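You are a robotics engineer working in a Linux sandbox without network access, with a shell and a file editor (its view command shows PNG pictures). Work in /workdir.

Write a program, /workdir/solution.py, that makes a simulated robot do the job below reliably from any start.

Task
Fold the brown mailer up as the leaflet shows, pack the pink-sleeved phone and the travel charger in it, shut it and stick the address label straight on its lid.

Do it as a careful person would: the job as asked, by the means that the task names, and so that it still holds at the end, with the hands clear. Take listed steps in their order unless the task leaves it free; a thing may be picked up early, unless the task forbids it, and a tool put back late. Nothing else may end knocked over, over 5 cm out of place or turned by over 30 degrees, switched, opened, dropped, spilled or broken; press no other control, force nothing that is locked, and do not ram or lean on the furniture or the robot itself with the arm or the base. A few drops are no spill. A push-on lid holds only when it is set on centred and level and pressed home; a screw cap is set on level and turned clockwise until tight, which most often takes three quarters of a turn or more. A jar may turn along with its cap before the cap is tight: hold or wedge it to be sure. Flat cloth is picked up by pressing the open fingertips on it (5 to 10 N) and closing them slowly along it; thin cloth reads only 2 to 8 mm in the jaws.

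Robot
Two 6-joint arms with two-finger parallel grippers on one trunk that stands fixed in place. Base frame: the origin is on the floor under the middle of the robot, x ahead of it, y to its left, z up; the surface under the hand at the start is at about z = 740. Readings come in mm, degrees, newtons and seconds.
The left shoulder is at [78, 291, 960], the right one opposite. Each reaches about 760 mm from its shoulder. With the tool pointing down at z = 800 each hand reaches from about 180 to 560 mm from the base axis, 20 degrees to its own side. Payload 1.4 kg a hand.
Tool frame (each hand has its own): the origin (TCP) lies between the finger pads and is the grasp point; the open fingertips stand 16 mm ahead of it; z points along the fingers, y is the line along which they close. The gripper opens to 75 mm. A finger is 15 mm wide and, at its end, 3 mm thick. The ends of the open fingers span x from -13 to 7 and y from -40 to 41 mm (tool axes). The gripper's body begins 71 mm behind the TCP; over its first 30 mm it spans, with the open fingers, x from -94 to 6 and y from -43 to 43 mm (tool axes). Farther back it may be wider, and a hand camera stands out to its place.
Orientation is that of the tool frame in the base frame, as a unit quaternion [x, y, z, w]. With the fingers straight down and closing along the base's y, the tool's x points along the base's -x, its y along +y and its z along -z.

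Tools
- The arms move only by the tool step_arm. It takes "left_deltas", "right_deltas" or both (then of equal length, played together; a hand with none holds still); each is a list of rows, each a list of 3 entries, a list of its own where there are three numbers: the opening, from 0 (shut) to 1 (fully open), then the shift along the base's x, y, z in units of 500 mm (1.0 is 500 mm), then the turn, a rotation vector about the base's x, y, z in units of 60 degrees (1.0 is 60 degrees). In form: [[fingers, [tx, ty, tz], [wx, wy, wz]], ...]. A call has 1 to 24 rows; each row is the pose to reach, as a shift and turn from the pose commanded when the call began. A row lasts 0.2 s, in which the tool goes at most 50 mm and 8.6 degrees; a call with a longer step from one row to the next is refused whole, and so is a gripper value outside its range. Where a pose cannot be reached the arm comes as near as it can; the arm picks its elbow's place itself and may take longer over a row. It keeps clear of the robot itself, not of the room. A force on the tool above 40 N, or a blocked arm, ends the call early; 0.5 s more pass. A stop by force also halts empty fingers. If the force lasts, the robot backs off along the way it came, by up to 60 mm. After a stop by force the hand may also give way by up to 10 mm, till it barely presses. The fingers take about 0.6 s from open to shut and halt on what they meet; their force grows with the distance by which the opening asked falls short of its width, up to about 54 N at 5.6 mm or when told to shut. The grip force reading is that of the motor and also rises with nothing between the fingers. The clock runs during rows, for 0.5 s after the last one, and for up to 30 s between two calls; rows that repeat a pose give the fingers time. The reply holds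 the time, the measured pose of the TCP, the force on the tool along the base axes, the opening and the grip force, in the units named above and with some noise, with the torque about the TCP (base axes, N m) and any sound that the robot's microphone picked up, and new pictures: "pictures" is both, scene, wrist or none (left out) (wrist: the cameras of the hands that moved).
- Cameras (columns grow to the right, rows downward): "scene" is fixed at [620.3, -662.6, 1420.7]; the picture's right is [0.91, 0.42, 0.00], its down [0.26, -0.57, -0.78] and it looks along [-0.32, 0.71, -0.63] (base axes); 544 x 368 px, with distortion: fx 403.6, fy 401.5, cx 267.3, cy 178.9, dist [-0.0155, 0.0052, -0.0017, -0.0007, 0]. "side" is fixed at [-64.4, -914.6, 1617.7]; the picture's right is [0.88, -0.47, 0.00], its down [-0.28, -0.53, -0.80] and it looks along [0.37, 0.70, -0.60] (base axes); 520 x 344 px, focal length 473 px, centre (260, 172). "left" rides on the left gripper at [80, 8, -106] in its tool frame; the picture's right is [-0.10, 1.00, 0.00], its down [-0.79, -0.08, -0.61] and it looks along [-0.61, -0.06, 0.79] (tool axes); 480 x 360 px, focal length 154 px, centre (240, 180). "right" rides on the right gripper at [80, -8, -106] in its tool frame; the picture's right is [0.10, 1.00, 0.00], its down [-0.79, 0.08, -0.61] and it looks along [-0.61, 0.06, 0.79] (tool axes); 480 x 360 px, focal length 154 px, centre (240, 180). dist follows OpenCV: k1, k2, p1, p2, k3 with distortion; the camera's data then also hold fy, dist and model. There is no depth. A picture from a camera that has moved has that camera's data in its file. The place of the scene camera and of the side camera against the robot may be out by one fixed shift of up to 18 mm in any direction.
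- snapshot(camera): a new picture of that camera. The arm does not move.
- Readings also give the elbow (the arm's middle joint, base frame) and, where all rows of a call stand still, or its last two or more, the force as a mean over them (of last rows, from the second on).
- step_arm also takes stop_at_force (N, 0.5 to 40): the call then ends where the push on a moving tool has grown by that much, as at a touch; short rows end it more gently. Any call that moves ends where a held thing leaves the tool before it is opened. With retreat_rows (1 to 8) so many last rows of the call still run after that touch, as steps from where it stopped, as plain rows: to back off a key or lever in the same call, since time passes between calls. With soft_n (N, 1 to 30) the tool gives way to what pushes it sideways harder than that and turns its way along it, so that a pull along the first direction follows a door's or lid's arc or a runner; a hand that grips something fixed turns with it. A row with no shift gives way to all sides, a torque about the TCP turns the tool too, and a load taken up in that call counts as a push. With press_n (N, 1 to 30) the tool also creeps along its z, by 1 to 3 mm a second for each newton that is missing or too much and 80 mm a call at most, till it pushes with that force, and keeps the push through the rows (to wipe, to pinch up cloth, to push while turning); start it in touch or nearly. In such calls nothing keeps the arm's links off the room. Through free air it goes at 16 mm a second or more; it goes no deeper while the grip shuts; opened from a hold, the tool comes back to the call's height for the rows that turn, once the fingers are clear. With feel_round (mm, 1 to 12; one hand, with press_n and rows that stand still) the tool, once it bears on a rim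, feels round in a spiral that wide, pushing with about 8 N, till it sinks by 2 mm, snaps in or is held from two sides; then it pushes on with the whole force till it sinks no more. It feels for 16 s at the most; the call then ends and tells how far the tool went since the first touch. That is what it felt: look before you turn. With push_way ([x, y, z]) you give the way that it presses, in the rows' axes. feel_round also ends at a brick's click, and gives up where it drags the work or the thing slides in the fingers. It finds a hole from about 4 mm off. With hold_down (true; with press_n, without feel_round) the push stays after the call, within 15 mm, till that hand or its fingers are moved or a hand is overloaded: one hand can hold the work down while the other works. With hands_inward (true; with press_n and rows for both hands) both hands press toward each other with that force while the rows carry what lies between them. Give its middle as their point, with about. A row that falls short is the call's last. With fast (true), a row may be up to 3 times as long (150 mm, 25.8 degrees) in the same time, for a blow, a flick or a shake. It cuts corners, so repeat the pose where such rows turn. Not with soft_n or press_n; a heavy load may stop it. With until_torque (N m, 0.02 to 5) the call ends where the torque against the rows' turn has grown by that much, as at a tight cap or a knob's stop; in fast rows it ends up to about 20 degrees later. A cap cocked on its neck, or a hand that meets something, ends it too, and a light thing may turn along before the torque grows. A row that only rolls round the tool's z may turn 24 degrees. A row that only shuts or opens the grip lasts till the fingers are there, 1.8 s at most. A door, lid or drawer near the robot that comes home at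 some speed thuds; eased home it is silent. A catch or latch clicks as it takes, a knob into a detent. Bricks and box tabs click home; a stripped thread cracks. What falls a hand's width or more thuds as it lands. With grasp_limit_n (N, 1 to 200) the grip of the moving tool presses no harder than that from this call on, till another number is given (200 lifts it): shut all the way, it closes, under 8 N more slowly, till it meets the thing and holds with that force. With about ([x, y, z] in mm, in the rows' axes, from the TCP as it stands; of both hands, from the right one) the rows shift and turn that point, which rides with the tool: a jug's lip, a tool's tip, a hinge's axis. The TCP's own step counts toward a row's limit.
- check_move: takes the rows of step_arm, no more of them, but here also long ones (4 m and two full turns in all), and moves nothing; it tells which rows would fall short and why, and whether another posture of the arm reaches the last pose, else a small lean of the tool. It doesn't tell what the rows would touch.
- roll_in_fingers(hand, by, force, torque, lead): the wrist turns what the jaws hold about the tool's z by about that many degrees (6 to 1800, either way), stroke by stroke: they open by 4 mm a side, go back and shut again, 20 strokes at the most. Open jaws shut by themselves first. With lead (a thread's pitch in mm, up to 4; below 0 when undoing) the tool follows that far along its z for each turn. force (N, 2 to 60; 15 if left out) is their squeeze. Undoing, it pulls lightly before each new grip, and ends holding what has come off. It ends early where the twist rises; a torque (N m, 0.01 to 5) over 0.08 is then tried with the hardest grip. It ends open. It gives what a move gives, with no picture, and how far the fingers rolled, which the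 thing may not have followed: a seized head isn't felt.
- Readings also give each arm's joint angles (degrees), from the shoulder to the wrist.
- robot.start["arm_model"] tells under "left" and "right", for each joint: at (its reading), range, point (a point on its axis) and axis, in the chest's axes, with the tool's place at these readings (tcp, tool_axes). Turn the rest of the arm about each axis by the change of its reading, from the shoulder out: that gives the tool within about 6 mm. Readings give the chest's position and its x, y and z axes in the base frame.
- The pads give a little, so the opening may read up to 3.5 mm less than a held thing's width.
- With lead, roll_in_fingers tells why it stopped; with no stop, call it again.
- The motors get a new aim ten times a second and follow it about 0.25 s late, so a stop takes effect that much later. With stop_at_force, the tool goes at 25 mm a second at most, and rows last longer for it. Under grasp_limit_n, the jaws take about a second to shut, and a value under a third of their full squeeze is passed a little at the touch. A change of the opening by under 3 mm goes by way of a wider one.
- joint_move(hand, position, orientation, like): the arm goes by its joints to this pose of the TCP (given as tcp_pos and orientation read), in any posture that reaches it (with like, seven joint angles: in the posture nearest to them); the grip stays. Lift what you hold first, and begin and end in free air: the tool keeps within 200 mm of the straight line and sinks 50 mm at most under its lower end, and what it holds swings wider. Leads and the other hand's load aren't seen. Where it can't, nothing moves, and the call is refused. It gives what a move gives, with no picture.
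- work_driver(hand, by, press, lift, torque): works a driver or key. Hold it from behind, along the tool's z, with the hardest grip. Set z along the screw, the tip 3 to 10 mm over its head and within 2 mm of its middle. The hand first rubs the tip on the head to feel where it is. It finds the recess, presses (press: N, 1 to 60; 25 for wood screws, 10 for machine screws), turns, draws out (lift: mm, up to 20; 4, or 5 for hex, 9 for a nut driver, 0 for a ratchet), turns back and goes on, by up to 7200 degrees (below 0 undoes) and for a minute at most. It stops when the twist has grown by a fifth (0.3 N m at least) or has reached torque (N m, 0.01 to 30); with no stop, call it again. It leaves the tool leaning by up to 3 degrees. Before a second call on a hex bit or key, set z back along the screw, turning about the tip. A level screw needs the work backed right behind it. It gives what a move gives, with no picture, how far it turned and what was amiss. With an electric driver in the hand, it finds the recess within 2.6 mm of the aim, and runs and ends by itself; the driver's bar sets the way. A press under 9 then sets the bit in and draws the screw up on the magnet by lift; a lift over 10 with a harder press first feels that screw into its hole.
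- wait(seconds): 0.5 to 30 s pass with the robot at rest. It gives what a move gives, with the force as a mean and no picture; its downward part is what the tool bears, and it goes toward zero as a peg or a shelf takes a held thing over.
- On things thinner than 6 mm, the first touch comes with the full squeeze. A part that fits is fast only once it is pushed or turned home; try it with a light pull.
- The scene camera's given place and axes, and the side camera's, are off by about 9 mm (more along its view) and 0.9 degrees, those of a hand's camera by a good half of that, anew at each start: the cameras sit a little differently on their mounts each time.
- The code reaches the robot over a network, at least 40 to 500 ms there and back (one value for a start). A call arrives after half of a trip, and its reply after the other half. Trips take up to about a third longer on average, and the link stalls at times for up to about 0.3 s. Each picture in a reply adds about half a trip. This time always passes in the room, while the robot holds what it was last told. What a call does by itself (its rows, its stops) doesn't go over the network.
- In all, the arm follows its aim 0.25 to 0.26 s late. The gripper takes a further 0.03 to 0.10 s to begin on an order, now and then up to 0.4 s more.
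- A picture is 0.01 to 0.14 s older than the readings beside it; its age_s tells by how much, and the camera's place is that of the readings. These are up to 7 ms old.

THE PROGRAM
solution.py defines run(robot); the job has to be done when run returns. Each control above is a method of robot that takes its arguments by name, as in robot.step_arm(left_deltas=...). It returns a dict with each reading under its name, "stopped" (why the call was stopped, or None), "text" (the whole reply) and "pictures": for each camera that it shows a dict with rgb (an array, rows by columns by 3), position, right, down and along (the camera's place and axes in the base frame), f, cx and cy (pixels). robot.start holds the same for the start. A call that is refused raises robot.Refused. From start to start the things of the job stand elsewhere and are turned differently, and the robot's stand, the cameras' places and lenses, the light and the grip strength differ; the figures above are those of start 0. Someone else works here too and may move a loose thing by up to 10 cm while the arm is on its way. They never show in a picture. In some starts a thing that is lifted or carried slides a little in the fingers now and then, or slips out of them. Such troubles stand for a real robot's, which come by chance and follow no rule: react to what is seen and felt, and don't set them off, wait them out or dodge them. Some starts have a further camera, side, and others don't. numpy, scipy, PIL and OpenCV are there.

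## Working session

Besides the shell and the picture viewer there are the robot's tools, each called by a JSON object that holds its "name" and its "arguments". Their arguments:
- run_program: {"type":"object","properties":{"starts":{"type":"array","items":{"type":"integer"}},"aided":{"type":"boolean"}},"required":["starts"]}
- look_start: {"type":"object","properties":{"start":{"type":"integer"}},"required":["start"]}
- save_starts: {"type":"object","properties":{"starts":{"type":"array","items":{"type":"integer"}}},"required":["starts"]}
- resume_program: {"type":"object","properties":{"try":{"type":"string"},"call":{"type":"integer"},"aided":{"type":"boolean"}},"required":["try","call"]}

Start 0 reads:
t: 0.0
left_tcp_pos: [286.2, 172.1, 1017.7]
left_orientation: [0.0, 1.0, -0.003, 0.0]
left_force: [1.0, 1.4, -0.7]
left_wrist_torque: [0.02, -0.01, 0.06]
left_finger_gap: 75.1
left_grip_force: 0.1
left_joint angles: [25.2, 6.3, 0.0, 89.4, 84.2, 89.7, 25.2]
left_elbow: [104.6, 281.3, 1223.0]
right_tcp_pos: [265.5, -60.6, 956.3]
right_orientation: [-0.003, 1.0, 0.001, -0.001]
right_force: [0.0, 0.0, 1.0]
right_wrist_torque: [-0.03, -0.01, -0.02]
right_finger_gap: 75.1
right_grip_force: 0.1
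right_joint angles: [43.7, 16.3, 0.0, 91.3, 72.4, 89.9, 43.5]
right_elbow: [128.1, -236.8, 1212.6]
chest position: [0.1, -0.0, 960.0]
chest axes: [[1.0, 0.0004, 0.0], [-0.0004, 1.0, 0.0], [0.0, 0.0, 1.0]]
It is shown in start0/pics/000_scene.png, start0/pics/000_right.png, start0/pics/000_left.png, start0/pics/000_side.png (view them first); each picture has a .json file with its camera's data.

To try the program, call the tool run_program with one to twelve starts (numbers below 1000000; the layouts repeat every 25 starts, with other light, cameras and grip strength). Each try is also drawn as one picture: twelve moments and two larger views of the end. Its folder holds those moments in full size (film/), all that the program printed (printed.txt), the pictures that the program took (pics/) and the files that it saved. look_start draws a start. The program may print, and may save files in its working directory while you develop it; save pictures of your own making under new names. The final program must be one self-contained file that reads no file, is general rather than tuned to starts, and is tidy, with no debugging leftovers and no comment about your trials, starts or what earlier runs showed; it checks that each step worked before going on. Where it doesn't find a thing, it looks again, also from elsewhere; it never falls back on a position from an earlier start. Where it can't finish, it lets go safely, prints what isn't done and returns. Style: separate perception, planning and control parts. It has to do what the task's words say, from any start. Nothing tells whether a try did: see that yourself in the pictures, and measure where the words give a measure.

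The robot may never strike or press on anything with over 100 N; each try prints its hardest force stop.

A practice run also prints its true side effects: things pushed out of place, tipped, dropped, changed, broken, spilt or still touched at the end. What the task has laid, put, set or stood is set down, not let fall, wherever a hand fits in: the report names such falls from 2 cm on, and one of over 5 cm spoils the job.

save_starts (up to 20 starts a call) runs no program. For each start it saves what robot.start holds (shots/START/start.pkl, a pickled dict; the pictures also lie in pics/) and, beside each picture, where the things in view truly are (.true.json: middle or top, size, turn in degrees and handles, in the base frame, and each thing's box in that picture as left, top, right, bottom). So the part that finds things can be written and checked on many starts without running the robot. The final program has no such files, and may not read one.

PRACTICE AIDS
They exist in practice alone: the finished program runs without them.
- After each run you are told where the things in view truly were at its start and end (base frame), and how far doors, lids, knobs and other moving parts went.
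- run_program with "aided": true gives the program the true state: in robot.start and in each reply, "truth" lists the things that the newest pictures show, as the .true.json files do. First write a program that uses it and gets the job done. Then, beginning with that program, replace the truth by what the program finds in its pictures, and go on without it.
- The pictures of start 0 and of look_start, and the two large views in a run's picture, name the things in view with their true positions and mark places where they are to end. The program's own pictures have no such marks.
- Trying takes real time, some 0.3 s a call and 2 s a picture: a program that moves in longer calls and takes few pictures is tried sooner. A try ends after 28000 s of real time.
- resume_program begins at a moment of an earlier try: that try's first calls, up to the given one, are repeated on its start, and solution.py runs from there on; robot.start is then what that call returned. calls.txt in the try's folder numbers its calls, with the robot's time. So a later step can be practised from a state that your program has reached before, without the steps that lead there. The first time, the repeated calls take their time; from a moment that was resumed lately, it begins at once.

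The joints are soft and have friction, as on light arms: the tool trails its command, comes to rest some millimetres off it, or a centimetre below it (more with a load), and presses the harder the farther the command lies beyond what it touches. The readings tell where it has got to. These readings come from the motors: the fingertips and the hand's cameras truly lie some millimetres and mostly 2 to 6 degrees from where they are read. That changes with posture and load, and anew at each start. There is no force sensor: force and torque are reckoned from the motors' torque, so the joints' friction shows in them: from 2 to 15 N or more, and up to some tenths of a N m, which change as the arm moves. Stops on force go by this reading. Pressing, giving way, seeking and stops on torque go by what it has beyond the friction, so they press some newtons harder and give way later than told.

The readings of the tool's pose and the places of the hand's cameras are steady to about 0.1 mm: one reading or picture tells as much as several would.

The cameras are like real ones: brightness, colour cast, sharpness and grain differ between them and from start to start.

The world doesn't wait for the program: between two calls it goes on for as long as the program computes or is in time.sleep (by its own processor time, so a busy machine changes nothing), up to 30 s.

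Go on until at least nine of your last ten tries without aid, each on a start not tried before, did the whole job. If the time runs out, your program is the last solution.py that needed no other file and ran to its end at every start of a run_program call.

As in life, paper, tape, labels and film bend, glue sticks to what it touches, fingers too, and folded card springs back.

```bash
cd /workdir; ls -laR . | head -50; for f in start0/pics/*.json; do echo $f; cat $f; echo; done; nproc; free -g; python3 -c "import sys; print(sys.version)"; pip list 2>/dev/null
```

```text
.:
total 16
drwxr-xr-x  4 agent agent 4096 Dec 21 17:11 .
drwxr-xr-x 22 root  root  4096 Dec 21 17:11 ..
drwxr-xr-x  2 agent agent 4096 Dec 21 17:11 pics
drwxr-xr-x  3 agent agent 4096 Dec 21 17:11 start0

./pics:
total 8
drwxr-xr-x 2 agent agent 4096 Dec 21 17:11 .
drwxr-xr-x 4 agent agent 4096 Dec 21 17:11 ..

./start0:
total 12
drwxr-xr-x 3 agent agent 4096 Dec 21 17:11 .
drwxr-xr-x 4 agent agent 4096 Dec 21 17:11 ..
drwxr-xr-x 2 agent agent 4096 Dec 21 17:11 pics

./start0/pics:
total 1020
drwxr-xr-x 2 agent agent   4096 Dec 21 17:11 .
drwxr-xr-x 3 agent agent   4096 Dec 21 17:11 ..
-rw-r--r-- 1 agent agent    196 Jan  1  1970 000_left.json
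-rw-r--r-- 1 agent agent 233442 Jan  1  1970 000_left.png
-rw-r--r-- 1 agent agent    195 Jan  1  1970 000_right.json
-rw-r--r-- 1 agent agent 235277 Jan  1  1970 000_right.png
-rw-r--r-- 1 agent agent    276 Jan  1  1970 000_scene.json
-rw-r--r-- 1 agent agent 271039 Jan  1  1970 000_scene.png
-rw-r--r-- 1 agent agent    196 Jan  1  1970 000_side.json
-rw-r--r-- 1 agent agent 271074 Jan  1  1970 000_side.png
start0/pics/000_left.json
{"position": [205.6, 181.0, 1124.6], "right": [0.096, 0.9954, -0.0058], "down": [0.7874, -0.0725, 0.6122], "along": [0.609, -0.0633, -0.7907], "f": 153.6, "cx": 240.0, "cy": 180.0, "age_s": 0.047}
start0/pics/000_right.json
{"position": [186.3, -68.8, 1062.7], "right": [-0.1034, 0.9946, 0.0016], "down": [0.7876, 0.081, 0.6109], "along": [0.6075, 0.0644, -0.7917], "f": 153.6, "cx": 240.0, "cy": 180.0, "age_s": 0.031}
start0/pics/000_scene.json
{"position": [620.3, -662.6, 1420.7], "right": [0.9086, 0.4176, 0.0], "down": [0.2628, -0.5719, -0.7771], "along": [-0.3245, 0.7061, -0.6294], "f": 403.6, "cx": 267.3, "cy": 178.9, "fy": 401.5, "dist": [-0.0155, 0.0052, -0.0017, -0.0007, 0], "model": "radial", "age_s": 0.062}
start0/pics/000_side.json
{"position": [-64.4, -914.6, 1617.7], "right": [0.8825, -0.4704, 0.0], "down": [-0.2841, -0.5329, -0.7971], "along": [0.3749, 0.7034, -0.6039], "f": 472.6, "cx": 260.0, "cy": 172.0, "age_s": 0.05}
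2
               total        used        free      shared  buff/cache   available
Mem:               3           0           3           0           0           3
Swap:              0           0           0
3.13.15 (main, Aug  5 2026, 12:25:43) [GCC 15.3.0]
```

View /workdir/start0/pics/000_scene.png

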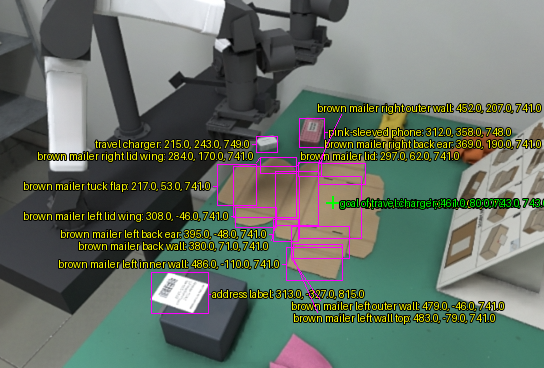

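View /workdir/start0/pics/000_right.png

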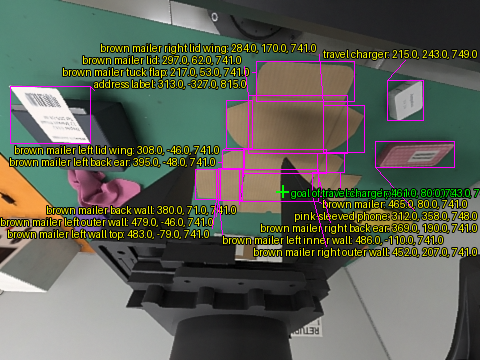

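View /workdir/start0/pics/000_left.png

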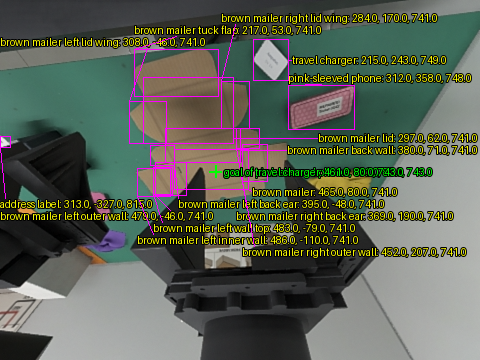

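View /workdir/start0/pics/000_side.png

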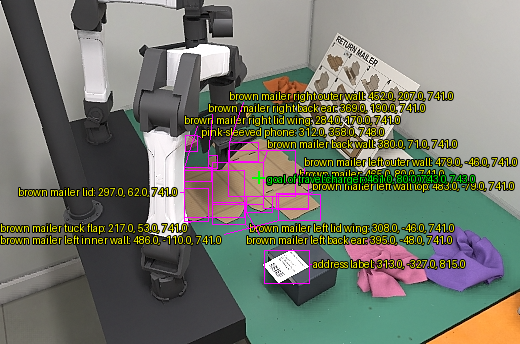

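{"name": "save_starts", "arguments": {"starts": [0,1,2,3,4,5,6,7,8,9,10,11,12]}}

```text
shots/0: start.pkl, pics/000_scene.true.json, pics/000_right.true.json, pics/000_left.true.json, pics/000_side.true.json
shots/1: start.pkl, pics/000_scene.true.json, pics/000_right.true.json, pics/000_left.true.json, pics/000_side.true.json
shots/2: start.pkl, pics/000_scene.true.json, pics/000_right.true.json, pics/000_left.true.json, pics/000_side.true.json
shots/3: start.pkl, pics/000_scene.true.json, pics/000_right.true.json, pics/000_left.true.json, pics/000_side.true.json
shots/4: start.pkl, pics/000_scene.true.json, pics/000_right.true.json, pics/000_left.true.json, pics/000_side.true.json
shots/5: start.pkl, pics/000_scene.true.json, pics/000_right.true.json, pics/000_left.true.json, pics/000_side.true.json
shots/6: start.pkl, pics/000_scene.true.json, pics/000_right.true.json, pics/000_left.true.json, pics/000_side.true.json
shots/7: start.pkl, pics/000_scene.true.json, pics/000_right.true.json, pics/000_left.true.json, pics/000_side.true.json
shots/8: start.pkl, pics/000_scene.true.json, pics/000_right.true.json, pics/000_left.true.json, pics/000_side.true.json
shots/9: start.pkl, pics/000_scene.true.json, pics/000_right.true.json, pics/000_left.true.json, pics/000_side.true.json
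shots/10: start.pkl, pics/000_scene.true.json, pics/000_right.true.json, pics/000_left.true.json, pics/000_side.true.json
shots/11: start.pkl, pics/000_scene.true.json, pics/000_right.true.json, pics/000_left.true.json, pics/000_side.true.json
shots/12: start.pkl, pics/000_scene.true.json, pics/000_right.true.json, pics/000_left.true.json, pics/000_side.true.json
```

```bash
cd /workdir; ls -R shots | head -60; cat shots/0/pics/*scene*.true.json
```

```text
shots:
0
1
10
11
12
2
3
4
5
6
7
8
9

shots/0:
pics
start.pkl

shots/0/pics:
000_left.json
000_left.png
000_left.true.json
000_right.json
000_right.png
000_right.true.json
000_scene.json
000_scene.png
000_scene.true.json
000_side.json
000_side.png
000_side.true.json

shots/1:
pics
start.pkl

shots/1/pics:
000_left.json
000_left.png
000_left.true.json
000_right.json
000_right.png
000_right.true.json
000_scene.json
000_scene.png
000_scene.true.json
000_side.json
000_side.png
000_side.true.json

shots/10:
pics
start.pkl

shots/10/pics:
000_left.json
000_left.png
000_left.true.json
000_right.json
{"time_s": 0.0, "things": [{"name": "brown mailer", "centre": [465.0, 80.0, 741.0], "size": [196.0, 113.0, 3.0], "yaw": 96.0, "tilt": 0, "foot_top_z": [740.0, 743.0], "box": [299, 176, 361, 238]}, {"name": "pink-sleeved phone", "centre": [312.0, 358.0, 748.0], "size": [132.0, 57.0, 17.0], "yaw": 101.0, "tilt": 0, "foot_top_z": [740.0, 757.0], "box": [299, 118, 324, 147]}, {"name": "brown mailer inside", "top": [461.0, 80.0, 743.0], "size": [152.0, 86.0], "yaw": 96.0}, {"name": "travel charger", "centre": [215.0, 243.0, 749.0], "size": [56.0, 38.0, 19.0], "yaw": 48.0, "tilt": 0, "foot_top_z": [740.0, 759.0], "box": [256, 136, 277, 152]}, {"name": "address label", "centre": [313.0, -327.0, 815.0], "size": [60.0, 80.0, 0.0], "yaw":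 -85.0, "tilt": 0, "foot_top_z": [814.0, 816.0], "box": [151, 272, 208, 313]}, {"name": "brown mailer left lid wing", "centre": [308.0, -46.0, 741.0], "handles": [[298.0, -67.0, 741.0]], "moves": "turns", "axis": [-0.99, -0.11, 0.0], "pivot": [308.0, -24.0, 741.0], "now": 0.0, "shut_open": [90.0, 0.0], "box": [235, 207, 276, 227]}, {"name": "brown mailer tuck flap", "centre": [217.0, 53.0, 741.0], "handles": [[200.0, 52.0, 741.0]], "moves": "turns", "axis": [-0.11, 0.99, 0.0], "pivot": [243.0, 56.0, 741.0], "now": -0.0, "shut_open": [90.0, 0.0], "box": [217, 164, 256, 205]}, {"name": "brown mailer lid", "centre": [297.0, 62.0, 741.0], "moves": "turns", "axis": [-0.11, 0.99, 0.0], "pivot": [352.0, 68.0, 741.0], "now": -0.0, "shut_open": [90.0, 0.0], "box": [233, 166, 296, 217]}, {"name": "brown mailer left back ear", "centre": [395.0, -48.0, 741.0], "handles": [[401.0, -67.0, 741.0]], "moves": "turns", "axis": [-0.99, -0.11, 0.0], "pivot": [390.0, -23.0, 741.0], "now": 0.0, "shut_open": [90.0, 0.0], "box": [273, 219, 298, 241]}, {"name": "brown mailer back wall", "centre": [380.0, 71.0, 741.0], "moves": "turns", "axis": [-0.11, 0.99, 0.0], "pivot": [409.0, 74.0, 741.0], "now": -0.0, "shut_open": [90.0, 0.0], "box": [275, 171, 318, 225]}, {"name": "brown mailer right lid wing", "centre": [284.0, 170.0, 741.0], "handles": [[271.0, 188.0, 741.0]], "moves": "turns", "axis": [0.99, 0.11, 0.0], "pivot": [289.0, 149.0, 741.0], "now": 0.0, "shut_open": [90.0, 0.0], "box": [260, 157, 296, 173]}, {"name": "brown mailer right back ear", "centre": [369.0, 190.0, 741.0], "handles": [[371.0, 210.0, 741.0]], "moves": "turns", "axis": [0.99, 0.11, 0.0], "pivot": [369.0, 165.0, 741.0], "now": 0.0, "shut_open": [90.0, 0.0], "box": [298, 162, 321, 176]}, {"name": "brown mailer left outer wall",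 "centre": [479.0, -46.0, 741.0], "moves": "turns", "axis": [-0.99, -0.11, 0.0], "pivot": [476.0, -17.0, 741.0], "now": -0.0, "shut_open": [90.0, 0.0], "box": [291, 226, 349, 258]}, {"name": "brown mailer left wall top", "centre": [483.0, -79.0, 741.0], "moves": "turns", "axis": [-0.99, -0.11, 0.0], "pivot": [482.0, -75.0, 741.0], "now": 0.0, "shut_open": [90.0, 0.0], "box": [293, 244, 342, 258]}, {"name": "brown mailer left inner wall", "centre": [486.0, -110.0, 741.0], "handles": [[488.0, -131.0, 741.0]], "moves": "turns", "axis": [-0.99, -0.11, 0.0], "pivot": [483.0, -82.0, 741.0], "now": 0.0, "shut_open": [90.0, 0.0], "box": [286, 247, 342, 280]}, {"name": "brown mailer right outer wall", "centre": [452.0, 207.0, 741.0], "moves": "turns", "axis": [0.99, 0.11, 0.0], "pivot": [455.0, 178.0, 741.0], "now": -0.0, "shut_open": [90.0, 0.0], "box": [318, 163, 365, 184]}]}
```

```bash
cd /workdir; cat > show_true.py <<'E'
import json,sys,glob
for s in sys.argv[1:]:
    seen={}
    for f in sorted(glob.glob(f'shots/{s}/pics/*.true.json')):
        for t in json.load(open(f))['things']:
            seen.setdefault(t['name'],t)
    print('==',s)
    for n,t in seen.items():
        print(n,{k:v for k,v in t.items() if k not in('name','box')})
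E
python3 show_true.py 0 1; python3 -c "
import pickle
d=pickle.load(open('shots/0/start.pkl','rb'))
for k,v in d.items():
    if k!='pictures': print(k,v)
for k,v in d['pictures'].items(): print(k,{a:(b if a!='rgb' else b.shape) for a,b in v.items()})
"; python3 -c "import cv2,scipy,numpy;print(cv2.__version__,scipy.__version__,numpy.__version__)"; python3 -c "import matplotlib"; python3 -c "import mujoco"
```

```text
== 0
brown mailer {'centre': [465.0, 80.0, 741.0], 'size': [196.0, 113.0, 3.0], 'yaw': 96.0, 'tilt': 0, 'foot_top_z': [740.0, 743.0]}
pink-sleeved phone {'centre': [312.0, 358.0, 748.0], 'size': [132.0, 57.0, 17.0], 'yaw': 101.0, 'tilt': 0, 'foot_top_z': [740.0, 757.0]}
brown mailer inside {'top': [461.0, 80.0, 743.0], 'size': [152.0, 86.0], 'yaw': 96.0}
travel charger {'centre': [215.0, 243.0, 749.0], 'size': [56.0, 38.0, 19.0], 'yaw': 48.0, 'tilt': 0, 'foot_top_z': [740.0, 759.0]}
address label {'centre': [313.0, -327.0, 815.0], 'size': [60.0, 80.0, 0.0], 'yaw': -85.0, 'tilt': 0, 'foot_top_z': [814.0, 816.0]}
brown mailer left lid wing {'centre': [308.0, -46.0, 741.0], 'handles': [[298.0, -67.0, 741.0]], 'moves': 'turns', 'axis': [-0.99, -0.11, 0.0], 'pivot': [308.0, -24.0, 741.0], 'now': 0.0, 'shut_open': [90.0, 0.0]}
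brown mailer tuck flap {'centre': [217.0, 53.0, 741.0], 'handles': [[200.0, 52.0, 741.0]], 'moves': 'turns', 'axis': [-0.11, 0.99, 0.0], 'pivot': [243.0, 56.0, 741.0], 'now': -0.0, 'shut_open': [90.0, 0.0]}
brown mailer lid {'centre': [297.0, 62.0, 741.0], 'moves': 'turns', 'axis': [-0.11, 0.99, 0.0], 'pivot': [352.0, 68.0, 741.0], 'now': -0.0, 'shut_open': [90.0, 0.0]}
brown mailer left back ear {'centre': [395.0, -48.0, 741.0], 'handles': [[401.0, -67.0, 741.0]], 'moves': 'turns', 'axis': [-0.99, -0.11, 0.0], 'pivot': [390.0, -23.0, 741.0], 'now': 0.0, 'shut_open': [90.0, 0.0]}
brown mailer back wall {'centre': [380.0, 71.0, 741.0], 'moves': 'turns', 'axis': [-0.11, 0.99, 0.0], 'pivot': [409.0, 74.0, 741.0], 'now': -0.0, 'shut_open': [90.0, 0.0]}
brown mailer right lid wing {'centre': [284.0, 170.0, 741.0], 'handles': [[271.0, 188.0, 741.0]], 'moves': 'turns', 'axis': [0.99, 0.11, 0.0], 'pivot': [289.0, 149.0, 741.0], 'now': 0.0, 'shut_open': [90.0, 0.0]}
brown mailer right back ear {'centre': [369.0, 190.0, 741.0], 'handles': [[371.0, 210.0, 741.0]], 'moves': 'turns', 'axis': [0.99, 0.11, 0.0], 'pivot': [369.0, 165.0, 741.0], 'now': 0.0, 'shut_open': [90.0, 0.0]}
brown mailer left outer wall {'centre': [479.0, -46.0, 741.0], 'moves': 'turns', 'axis': [-0.99, -0.11, 0.0], 'pivot': [476.0, -17.0, 741.0], 'now': -0.0, 'shut_open': [90.0, 0.0]}
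brown mailer left wall top {'centre': [483.0, -79.0, 741.0], 'moves': 'turns', 'axis': [-0.99, -0.11, 0.0], 'pivot': [482.0, -75.0, 741.0], 'now': 0.0, 'shut_open': [90.0, 0.0]}
brown mailer left inner wall {'centre': [486.0, -110.0, 741.0], 'handles': [[488.0, -131.0, 741.0]], 'moves': 'turns', 'axis': [-0.99, -0.11, 0.0], 'pivot': [483.0, -82.0, 741.0], 'now': 0.0, 'shut_open': [90.0, 0.0]}
brown mailer right outer wall {'centre': [452.0, 207.0, 741.0], 'moves': 'turns', 'axis': [0.99, 0.11, 0.0], 'pivot': [455.0, 178.0, 741.0], 'now': -0.0, 'shut_open': [90.0, 0.0]}
== 1
brown mailer {'centre': [433.0, -201.0, 741.0], 'size': [196.0, 113.0, 3.0], 'yaw': -59.0, 'tilt': 0, 'foot_top_z': [740.0, 743.0]}
pink-sleeved phone {'centre': [493.0, 304.0, 748.0], 'size': [132.0, 57.0, 17.0], 'yaw': 91.0, 'tilt': 0, 'foot_top_z': [740.0, 757.0]}
brown mailer inside {'top': [436.0, -199.0, 743.0], 'size': [152.0, 86.0], 'yaw': -59.0}
travel charger {'centre': [511.0, 95.0, 749.0], 'size': [56.0, 38.0, 19.0], 'yaw': 175.0, 'tilt': 0, 'foot_top_z': [740.0, 759.0]}
address label {'centre': [301.0, -481.0, 815.0], 'size': [60.0, 80.0, 0.0], 'yaw': -80.0, 'tilt': 0, 'foot_top_z': [814.0, 816.0]}
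brown mailer front wall {'centre': [360.0, -246.0, 741.0], 'moves': 'turns', 'axis': [-0.52, 0.85, 0.0], 'pivot': [385.0, -231.0, 741.0], 'now': 0.0, 'shut_open': [90.0, 0.0]}
brown mailer left front ear {'centre': [299.0, -143.0, 741.0], 'handles': [[292.0, -124.0, 741.0]], 'moves': 'turns', 'axis': [0.85, 0.52, 0.0], 'pivot': [310.0, -165.0, 741.0], 'now': -0.0, 'shut_open': [90.0, 0.0]}
brown mailer right front ear {'centre': [423.0, -347.0, 741.0], 'handles': [[437.0, -362.0, 741.0]], 'moves': 'turns', 'axis': [-0.85, -0.52, 0.0], 'pivot': [408.0, -327.0, 741.0], 'now': -0.0, 'shut_open': [90.0, 0.0]}
label feeder {'centre': [343.0, -474.0, 777.0], 'size': [120.0, 118.0, 75.0], 'yaw': -80.0, 'tilt': 0, 'foot_top_z': [740.0, 815.0]}
brown mailer left outer wall {'centre': [366.0, -92.0, 741.0], 'moves': 'turns', 'axis': [0.85, 0.52, 0.0], 'pivot': [382.0, -117.0, 741.0], 'now': -0.0, 'shut_open': [90.0, 0.0]}
brown mailer left wall top {'centre': [350.0, -65.0, 741.0], 'moves': 'turns', 'axis': [0.85, 0.52, 0.0], 'pivot': [351.0, -68.0, 741.0], 'now': 0.0, 'shut_open': [90.0, 0.0]}
brown mailer right outer wall {'centre': [499.0, -310.0, 741.0], 'moves': 'turns', 'axis': [-0.85, -0.52, 0.0], 'pivot': [484.0, -285.0, 741.0], 'now': -0.0, 'shut_open': [90.0, 0.0]}
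brown mailer left inner wall {'centre': [333.0, -37.0, 741.0], 'handles': [[322.0, -20.0, 741.0]], 'moves': 'turns', 'axis': [0.85, 0.52, 0.0], 'pivot': [348.0, -62.0, 741.0], 'now': 0.0, 'shut_open': [90.0, 0.0]}
brown mailer right wall top {'centre': [516.0, -338.0, 741.0], 'moves': 'turns', 'axis': [-0.85, -0.52, 0.0], 'pivot': [514.0, -335.0, 741.0], 'now': 0.0, 'shut_open': [90.0, 0.0]}
brown mailer back wall {'centre': [506.0, -157.0, 741.0], 'moves': 'turns', 'axis': [0.52, -0.85, 0.0], 'pivot': [481.0, -172.0, 741.0], 'now': -0.0, 'shut_open': [90.0, 0.0]}
yellow screen cloth {'centre': [584.0, 321.0, 760.0], 'corners': [[539.0, 357.0, 770.0], [592.0, 203.0, 742.0], [651.0, 249.0, 747.0], [613.0, 396.0, 747.0]], 'top_z': 794.0}
stopped None
text t: 0.0
left_tcp_pos: [286.2, 172.1, 1017.7]
left_orientation: [0.0, 1.0, -0.003, 0.0]
left_force: [1.0, 1.4, -0.7]
left_wrist_torque: [0.02, -0.01, 0.06]
left_finger_gap: 75.1
left_grip_force: 0.1
left_joint angles: [25.2, 6.3, 0.0, 89.4, 84.2, 89.7, 25.2]
left_elbow: [104.6, 281.3, 1223.0]
right_tcp_pos: [265.5, -60.6, 956.3]
right_orientation: [-0.003, 1.0, 0.001, -0.001]
right_force: [0.0, 0.0, 1.0]
right_wrist_torque: [-0.03, -0.01, -0.02]
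right_finger_gap: 75.1
right_grip_force: 0.1
right_joint angles: [43.7, 16.3, 0.0, 91.3, 72.4, 89.9, 43.5]
right_elbow: [128.1, -236.8, 1212.6]
chest position: [0.1, -0.0, 960.0]
chest axes: [[1.0, 0.0004, 0.0], [-0.0004, 1.0, 0.0], [0.0, 0.0, 1.0]]
t 0.0
left_tcp_pos [286.2, 172.1, 1017.7]
left_orientation [0.0, 1.0, -0.003, 0.0]
left_force [1.0, 1.4, -0.7]
left_wrist_torque [0.02, -0.01, 0.06]
left_finger_gap 75.1
left_grip_force 0.1
left_joint angles [25.2, 6.3, 0.0, 89.4, 84.2, 89.7, 25.2]
left_elbow [104.6, 281.3, 1223.0]
right_tcp_pos [265.5, -60.6, 956.3]
right_orientation [-0.003, 1.0, 0.001, -0.001]
right_force [0.0, 0.0, 1.0]
right_wrist_torque [-0.03, -0.01, -0.02]
right_finger_gap 75.1
right_grip_force 0.1
right_joint angles [43.7, 16.3, 0.0, 91.3, 72.4, 89.9, 43.5]
right_elbow [128.1, -236.8, 1212.6]
chest position [0.1, -0.0, 960.0]
chest axes [[1.0, 0.0004, 0.0], [-0.0004, 1.0, 0.0], [0.0, 0.0, 1.0]]
arm_model {'left': {'at': [25.23, 6.29, 0.0, 89.41, 84.19, 89.72, 25.24], 'range': [[-148.0, 173.0], [-88.0, 118.0], [0.0, 0.0], [2.0, 175.0], [-88.0, 88.0], [2.0, 178.0], [-118.0, 118.0]], 'point': [[60.0, 300.0, -40.9], [78.1, 291.5, 0.0], [78.1, 291.5, 0.0], [104.3, 279.1, 262.4], [330.2, 172.7, 297.8], [366.1, 155.8, 223.8], [330.3, 172.5, 188.5]], 'axis': [[0.0, 0.0, -1.0], [0.4262, 0.9046, 0.0], [0.0, 0.0, 0.0], [0.4262, 0.9046, 0.0], [0.4262, 0.9046, 0.0], [0.9046, -0.4262, 0.0019], [0.0004, 0.0052, 1.0]], 'slides': [False, False, False, False, False, False, False], 'tcp': [286.3, 171.8, 57.5], 'tool_axes': [[-1.0, -0.0003, 0.0004], [-0.0003, 1.0, -0.0052], [-0.0004, -0.0052, -1.0]]}, 'right': {'at': [43.74, 16.27, 0.0, 91.34, 72.4, 89.85, 43.46], 'range': [[-148.0, 173.0], [-88.0, 118.0], [0.0, 0.0], [2.0, 175.0], [-88.0, 88.0], [2.0, 178.0], [-118.0,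 118.0]], 'point': [[60.0, -300.0, -40.9], [74.4, -286.2, 0.0], [74.4, -286.2, 0.0], [127.9, -235.0, 253.4], [309.7, -61.0, 236.5], [338.2, -33.7, 162.5], [309.6, -61.0, 127.2]], 'axis': [[0.0, 0.0, 1.0], [-0.6915, 0.7224, 0.0], [0.0, 0.0, 0.0], [-0.6915, 0.7224, 0.0], [-0.6915, 0.7224, 0.0], [-0.7224, -0.6915, 0.0001], [-0.0018, 0.0018, -1.0]], 'slides': [False, False, False, False, False, False, False], 'tcp': [265.4, -60.9, -3.7], 'tool_axes': [[-1.0, -0.0049, 0.0018], [-0.0049, 1.0, 0.0018], [-0.0018, 0.0018, -1.0]]}}
scene {'position': array([ 620.3, -662.6, 1420.7]), 'right': array([0.9086, 0.4176, 0.    ]), 'down': array([ 0.2628, -0.5719, -0.7771]), 'along': array([-0.3245,  0.7061, -0.6294]), 'f': 403.6, 'cx': 267.3, 'cy': 178.9, 'fy': 401.5, 'dist': array([-0.0155,  0.0052, -0.0017, -0.0007,  0.    ]), 'model': 'radial', 'age_s': 0.062, 'rgb': (368, 544, 3)}
right {'position': array([ 186.3,  -68.8, 1062.7]), 'right': array([-0.1034,  0.9946,  0.0016]), 'down': array([0.7876, 0.081 , 0.6109]), 'along': array([ 0.6075,  0.0644, -0.7917]), 'f': 153.6, 'cx': 240.0, 'cy': 180.0, 'age_s': 0.031, 'rgb': (360, 480, 3)}
left {'position': array([ 205.6,  181. , 1124.6]), 'right': array([ 0.096 ,  0.9954, -0.0058]), 'down': array([ 0.7874, -0.0725,  0.6122]), 'along': array([ 0.609 , -0.0633, -0.7907]), 'f': 153.6, 'cx': 240.0, 'cy': 180.0, 'age_s': 0.047, 'rgb': (360, 480, 3)}
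side {'position': array([ -64.4, -914.6, 1617.7]), 'right': array([ 0.8825, -0.4704,  0.    ]), 'down': array([-0.2841, -0.5329, -0.7971]), 'along': array([ 0.3749,  0.7034, -0.6039]), 'f': 472.6, 'cx': 260.0, 'cy': 172.0, 'age_s': 0.05, 'rgb': (344, 520, 3)}
4.12.0 1.16.1 2.3.5Traceback (most recent call last):
  File "<string>", line 1, in <module>
    import matplotlib
ModuleNotFoundError: No module named 'matplotlib'
```

```bash
cd /workdir; mkdir -p v; python3 -c "
import cv2,numpy as np
a=cv2.imread('shots/0/pics/000_scene.png');b=cv2.imread('shots/0/pics/000_side.png')
cv2.imwrite('v/a.png',cv2.resize(a,None,fx=3,fy=3,interpolation=cv2.INTER_CUBIC))
cv2.imwrite('v/b.png',cv2.resize(b,None,fx=3,fy=3,interpolation=cv2.INTER_CUBIC))
"
```

```text
(no output)
```

View /workdir/v/a.png

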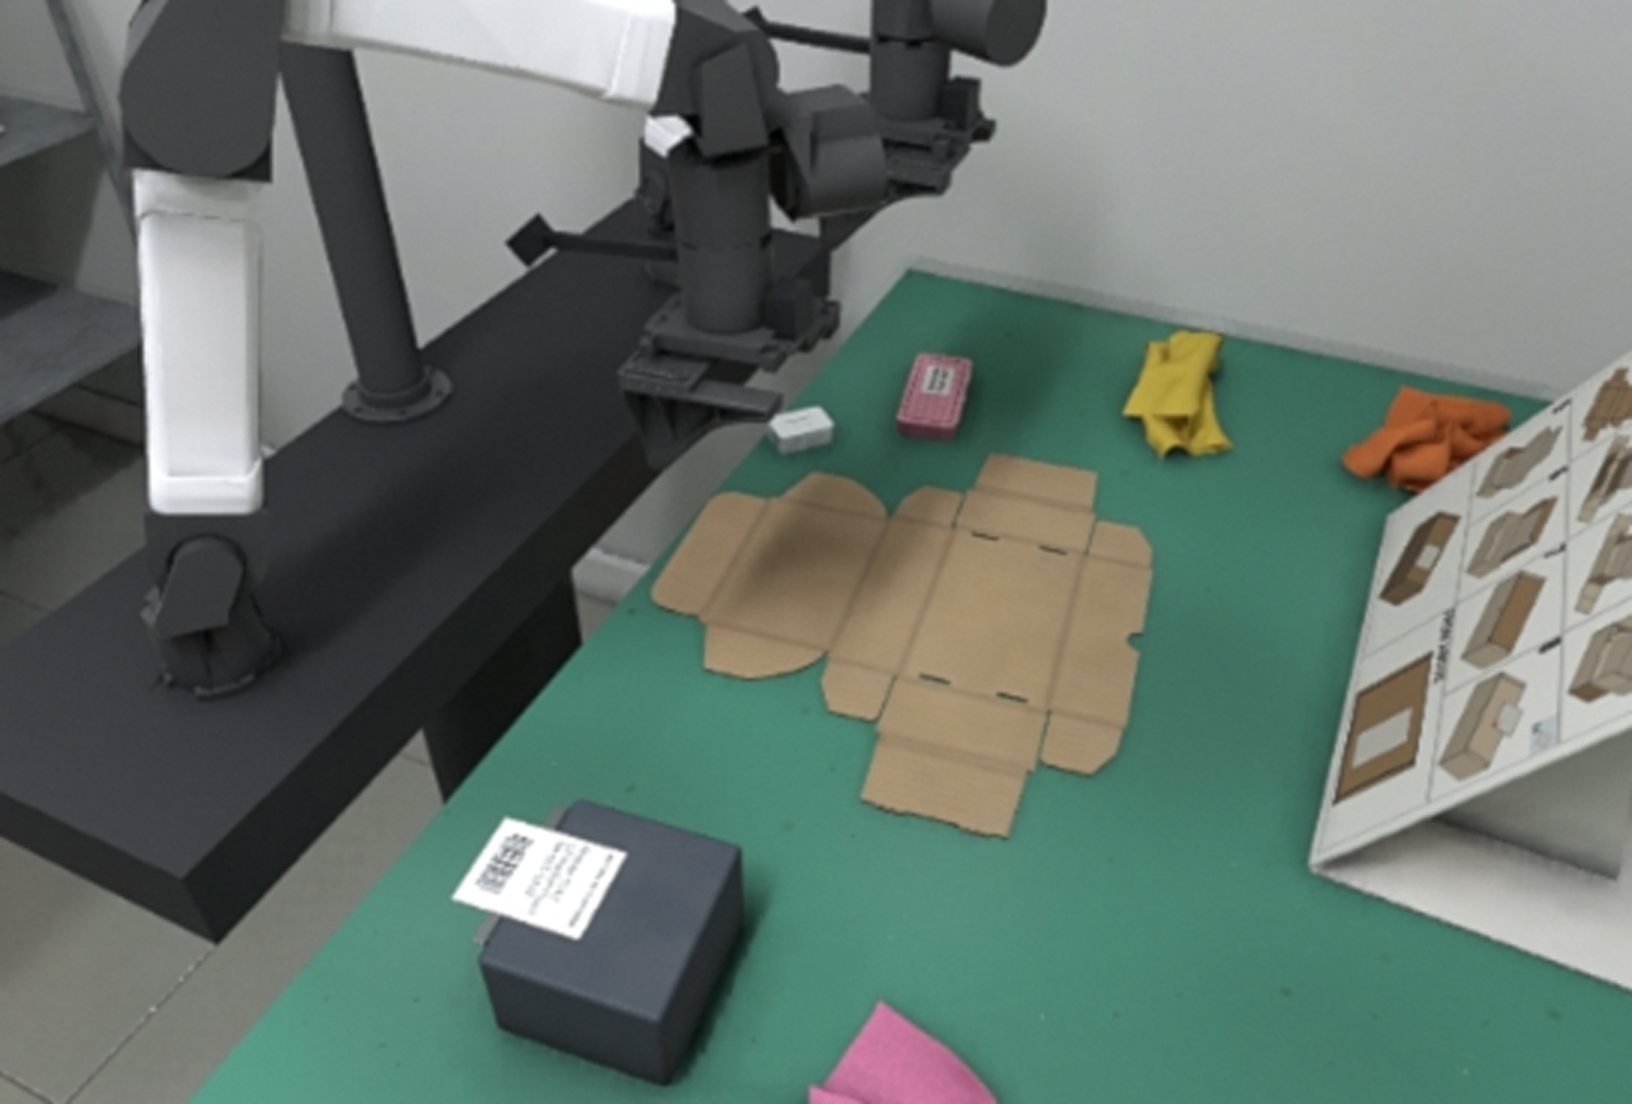

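View /workdir/v/b.png

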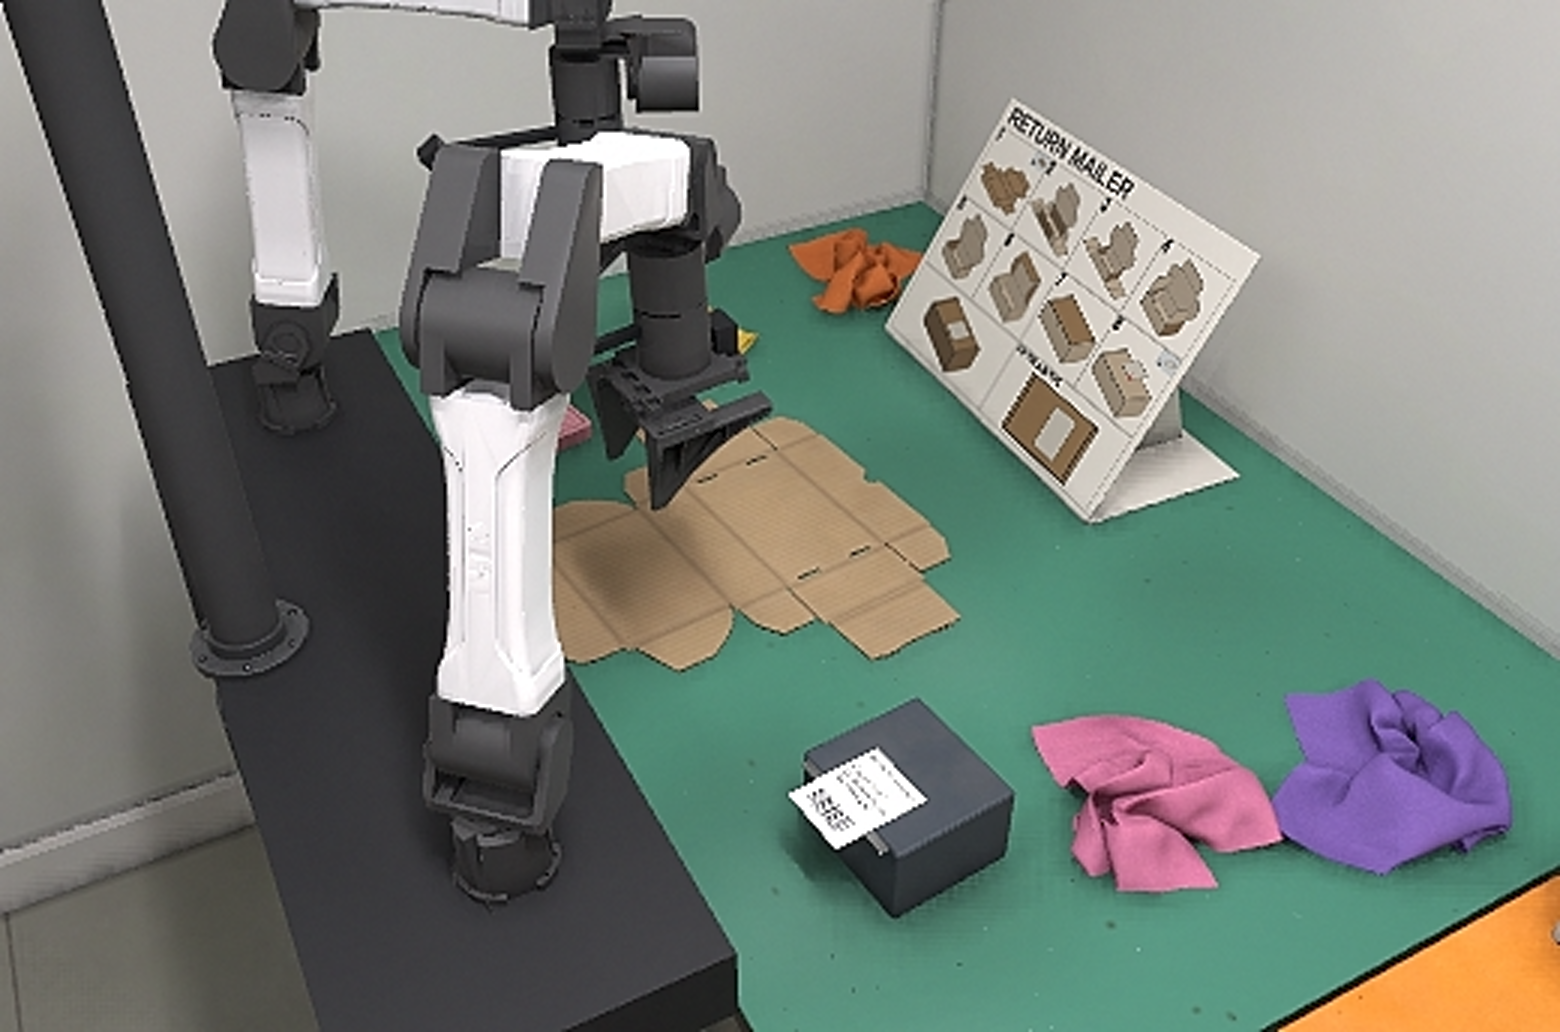

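{"name": "save_starts", "arguments": {"starts": [13,14,15,16,17,18,19,20,21,22,23,24]}}

```text
shots/13: start.pkl, pics/000_scene.true.json, pics/000_right.true.json, pics/000_left.true.json, pics/000_side.true.json
shots/14: start.pkl, pics/000_scene.true.json, pics/000_right.true.json, pics/000_left.true.json, pics/000_side.true.json
shots/15: start.pkl, pics/000_scene.true.json, pics/000_right.true.json, pics/000_left.true.json, pics/000_side.true.json
shots/16: start.pkl, pics/000_scene.true.json, pics/000_right.true.json, pics/000_left.true.json, pics/000_side.true.json
shots/17: start.pkl, pics/000_scene.true.json, pics/000_right.true.json, pics/000_left.true.json, pics/000_side.true.json
shots/18: start.pkl, pics/000_scene.true.json, pics/000_right.true.json, pics/000_left.true.json, pics/000_side.true.json
shots/19: start.pkl, pics/000_scene.true.json, pics/000_right.true.json, pics/000_left.true.json, pics/000_side.true.json
shots/20: start.pkl, pics/000_scene.true.json, pics/000_right.true.json, pics/000_left.true.json, pics/000_side.true.json
shots/21: start.pkl, pics/000_scene.true.json, pics/000_right.true.json, pics/000_left.true.json, pics/000_side.true.json
shots/22: start.pkl, pics/000_scene.true.json, pics/000_right.true.json, pics/000_left.true.json, pics/000_side.true.json
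shots/23: start.pkl, pics/000_scene.true.json, pics/000_right.true.json, pics/000_left.true.json, pics/000_side.true.json
shots/24: start.pkl, pics/000_scene.true.json, pics/000_right.true.json, pics/000_left.true.json, pics/000_side.true.json
```

```bash
cd /workdir; python3 -c "
import cv2,numpy as np
ims=[]
for s in range(25):
    a=cv2.imread(f'shots/{s}/pics/000_scene.png')
    a=cv2.resize(a,(544,368))
    cv2.putText(a,str(s),(5,25),0,0.9,(0,255,255),2)
    ims.append(a)
ims+= [ims[0]*0]*2
for k in range(3):
    cv2.imwrite(f'v/m{k}.png',np.vstack([np.hstack(ims[k*9+r*3:k*9+r*3+3]) for r in range(3)]))
"
cat > summ.py <<'E'
import json,sys,glob,os
for s in range(25):
    seen={}
    for f in sorted(glob.glob(f'shots/{s}/pics/*.true.json')):
        for t in json.load(open(f))['things']:
            seen.setdefault(t['name'],t)
    o=f'{s} side={os.path.exists(f"shots/{s}/pics/000_side.png")} '
    for n in ['brown mailer','pink-sleeved phone','travel charger','address label','label feeder']:
        t=seen.get(n)
        if t: o+=f"| {n[:6]} {[int(v) for v in t['centre']]} {[int(v) for v in t['size']]} {t['yaw']:.0f} "
    print(o)
    print('     ',[n for n in seen if 'brown mailer' not in n and n not in ['pink-sleeved phone','travel charger','address label','label feeder']])
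E
python3 summ.py
```

```text
0 side=True | brown  [465, 80, 741] [196, 113, 3] 96 | pink-s [312, 358, 748] [132, 57, 17] 101 | travel [215, 243, 749] [56, 38, 19] 48 | addres [313, -327, 815] [60, 80, 0] -85 
      []
1 side=True | brown  [433, -201, 741] [196, 113, 3] -59 | pink-s [493, 304, 748] [132, 57, 17] 91 | travel [511, 95, 749] [56, 38, 19] 175 | addres [301, -481, 815] [60, 80, 0] -80 | label  [343, -474, 777] [120, 118, 75] -80 
      ['yellow screen cloth']
2 side=True | brown  [395, -31, 741] [196, 113, 3] -90 | pink-s [289, 353, 748] [132, 57, 17] 93 | travel [466, 368, 749] [56, 38, 19] -29 | addres [326, -352, 815] [60, 80, 0] -87 
      []
3 side=True | brown  [405, 33, 741] [196, 113, 3] -97 | pink-s [470, 474, 748] [132, 57, 17] -42 | travel [377, 301, 749] [56, 38, 19] -147 | addres [386, -332, 815] [60, 80, 0] -116 | label  [424, -351, 777] [120, 118, 75] -116 
      []
4 side=True | brown  [514, 86, 741] [196, 113, 3] 160 | pink-s [442, 330, 748] [132, 57, 17] -39 | travel [559, 335, 749] [56, 38, 19] -98 | addres [412, -398, 815] [60, 80, 0] -125 
      []
5 side=True | brown  [424, 85, 741] [196, 113, 3] -90 | pink-s [377, 398, 748] [132, 57, 17] -102 | travel [531, 326, 749] [56, 38, 19] -129 | addres [438, -289, 815] [60, 80, 0] -64 
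      []
6 side=True | brown  [521, -64, 741] [196, 113, 3] 38 | pink-s [535, 202, 748] [132, 57, 17] 153 | travel [451, 310, 749] [56, 38, 19] 8 | addres [435, -446, 815] [60, 80, 0] -85 | label  [478, -443, 777] [120, 118, 75] -85 
      []
7 side=True | brown  [478, 49, 741] [196, 113, 3] 179 | pink-s [341, 196, 748] [132, 57, 17] 43 | travel [361, 309, 749] [56, 38, 19] -6 | addres [248, -292, 815] [60, 80, 0] -61 | label  [286, -271, 777] [120, 118, 75] -61 
      []
8 side=True | brown  [450, -41, 741] [196, 113, 3] -64 | pink-s [418, 342, 748] [132, 57, 17] -82 | travel [527, 249, 749] [56, 38, 19] -69 | addres [467, -341, 815] [60, 80, 0] -82 
      []
9 side=True | brown  [350, 92, 741] [196, 113, 3] -68 | pink-s [472, 357, 748] [132, 57, 17] 17 | travel [337, 366, 749] [56, 38, 19] 69 | addres [356, -334, 815] [60, 80, 0] -77 | label  [398, -325, 777] [120, 118, 75] -77 
      []
10 side=True | brown  [480, -20, 741] [196, 113, 3] -150 | pink-s [393, 413, 748] [132, 57, 17] -150 | travel [509, 222, 749] [56, 38, 19] -32 | addres [356, -456, 815] [60, 80, 0] -62 
      []
11 side=True | brown  [477, 48, 741] [196, 113, 3] -54 | pink-s [429, 484, 748] [132, 57, 17] -128 | travel [437, 301, 749] [56, 38, 19] 4 | addres [438, -191, 815] [60, 80, 0] -117 | label  [476, -210, 777] [120, 118, 75] -117 
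      []
12 side=True | brown  [508, -56, 741] [196, 113, 3] 87 | pink-s [363, 241, 748] [132, 57, 17] 168 | travel [424, 139, 749] [56, 38, 19] 139 | addres [352, -476, 815] [60, 80, 0] -102 
      []
13 side=True | brown  [458, -6, 741] [196, 113, 3] -34 | pink-s [290, 374, 748] [132, 57, 17] -107 | travel [458, 419, 749] [56, 38, 19] 136 | addres [387, -311, 815] [60, 80, 0] -65 | label  [425, -293, 777] [120, 118, 75] -65 
      ['pink polishing cloth']
14 side=True | brown  [420, -90, 741] [196, 113, 3] -86 | pink-s [322, 374, 748] [132, 57, 17] -86 | travel [453, 190, 749] [56, 38, 19] -63 | addres [322, -439, 815] [60, 80, 0] -91 
      []
15 side=True | brown  [425, 5, 741] [196, 113, 3] -84 | pink-s [405, 371, 748] [132, 57, 17] -124 | travel [519, 326, 749] [56, 38, 19] -158 | addres [362, -275, 815] [60, 80, 0] -114 | label  [401, -293, 777] [120, 118, 75] -114 
      []
16 side=True | brown  [521, 8, 741] [196, 113, 3] 134 | pink-s [376, 262, 748] [132, 57, 17] 159 | travel [549, 286, 749] [56, 38, 19] -119 | addres [341, -324, 815] [60, 80, 0] -98 | label  [384, -330, 777] [120, 118, 75] -98 
      []
17 side=True | brown  [378, 92, 741] [196, 113, 3] -89 | pink-s [335, 391, 748] [132, 57, 17] 88 | travel [476, 354, 749] [56, 38, 19] 65 | addres [330, -287, 815] [60, 80, 0] -82 | label  [372, -280, 777] [120, 118, 75] -82 
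      []
18 side=True | brown  [475, -107, 741] [196, 113, 3] -48 | pink-s [353, 182, 748] [132, 57, 17] 115 | travel [462, 147, 749] [56, 38, 19] 81 | addres [402, -392, 815] [60, 80, 0] -121 | label  [439, -414, 777] [120, 118, 75] -121 
      []
19 side=True | brown  [480, 66, 741] [196, 113, 3] -152 | pink-s [331, 246, 748] [132, 57, 17] 101 | travel [452, 325, 749] [56, 38, 19] 29 | addres [294, -356, 815] [60, 80, 0] -89 | label  [337, -355, 777] [120, 118, 75] -89 
      []
20 side=True | brown  [459, -73, 741] [196, 113, 3] -74 | pink-s [631, 177, 748] [132, 57, 17] 47 | travel [497, 285, 749] [56, 38, 19] -159 | addres [415, -405, 815] [60, 80, 0] -89 
      []
21 side=True | brown  [411, -96, 741] [196, 113, 3] -129 | pink-s [305, 146, 748] [132, 57, 17] -111 | travel [304, 313, 749] [56, 38, 19] -79 | addres [329, -454, 815] [60, 80, 0] -59 
      []
22 side=True | brown  [411, -37, 741] [196, 113, 3] 62 | pink-s [293, 322, 748] [132, 57, 17] -48 | travel [438, 276, 749] [56, 38, 19] 151 | addres [275, -352, 815] [60, 80, 0] -103 
      []
23 side=True | brown  [364, 64, 741] [196, 113, 3] -110 | pink-s [339, 480, 748] [132, 57, 17] 176 | travel [277, 317, 749] [56, 38, 19] -107 | addres [348, -296, 815] [60, 80, 0] -84 
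      []
24 side=True | brown  [478, -124, 741] [196, 113, 3] -32 | pink-s [321, 112, 748] [132, 57, 17] 109 | travel [489, 174, 749] [56, 38, 19] 164 | addres [308, -375, 815] [60, 80, 0] -118 | label  [346, -395, 777] [120, 118, 75] -118 
      []
```

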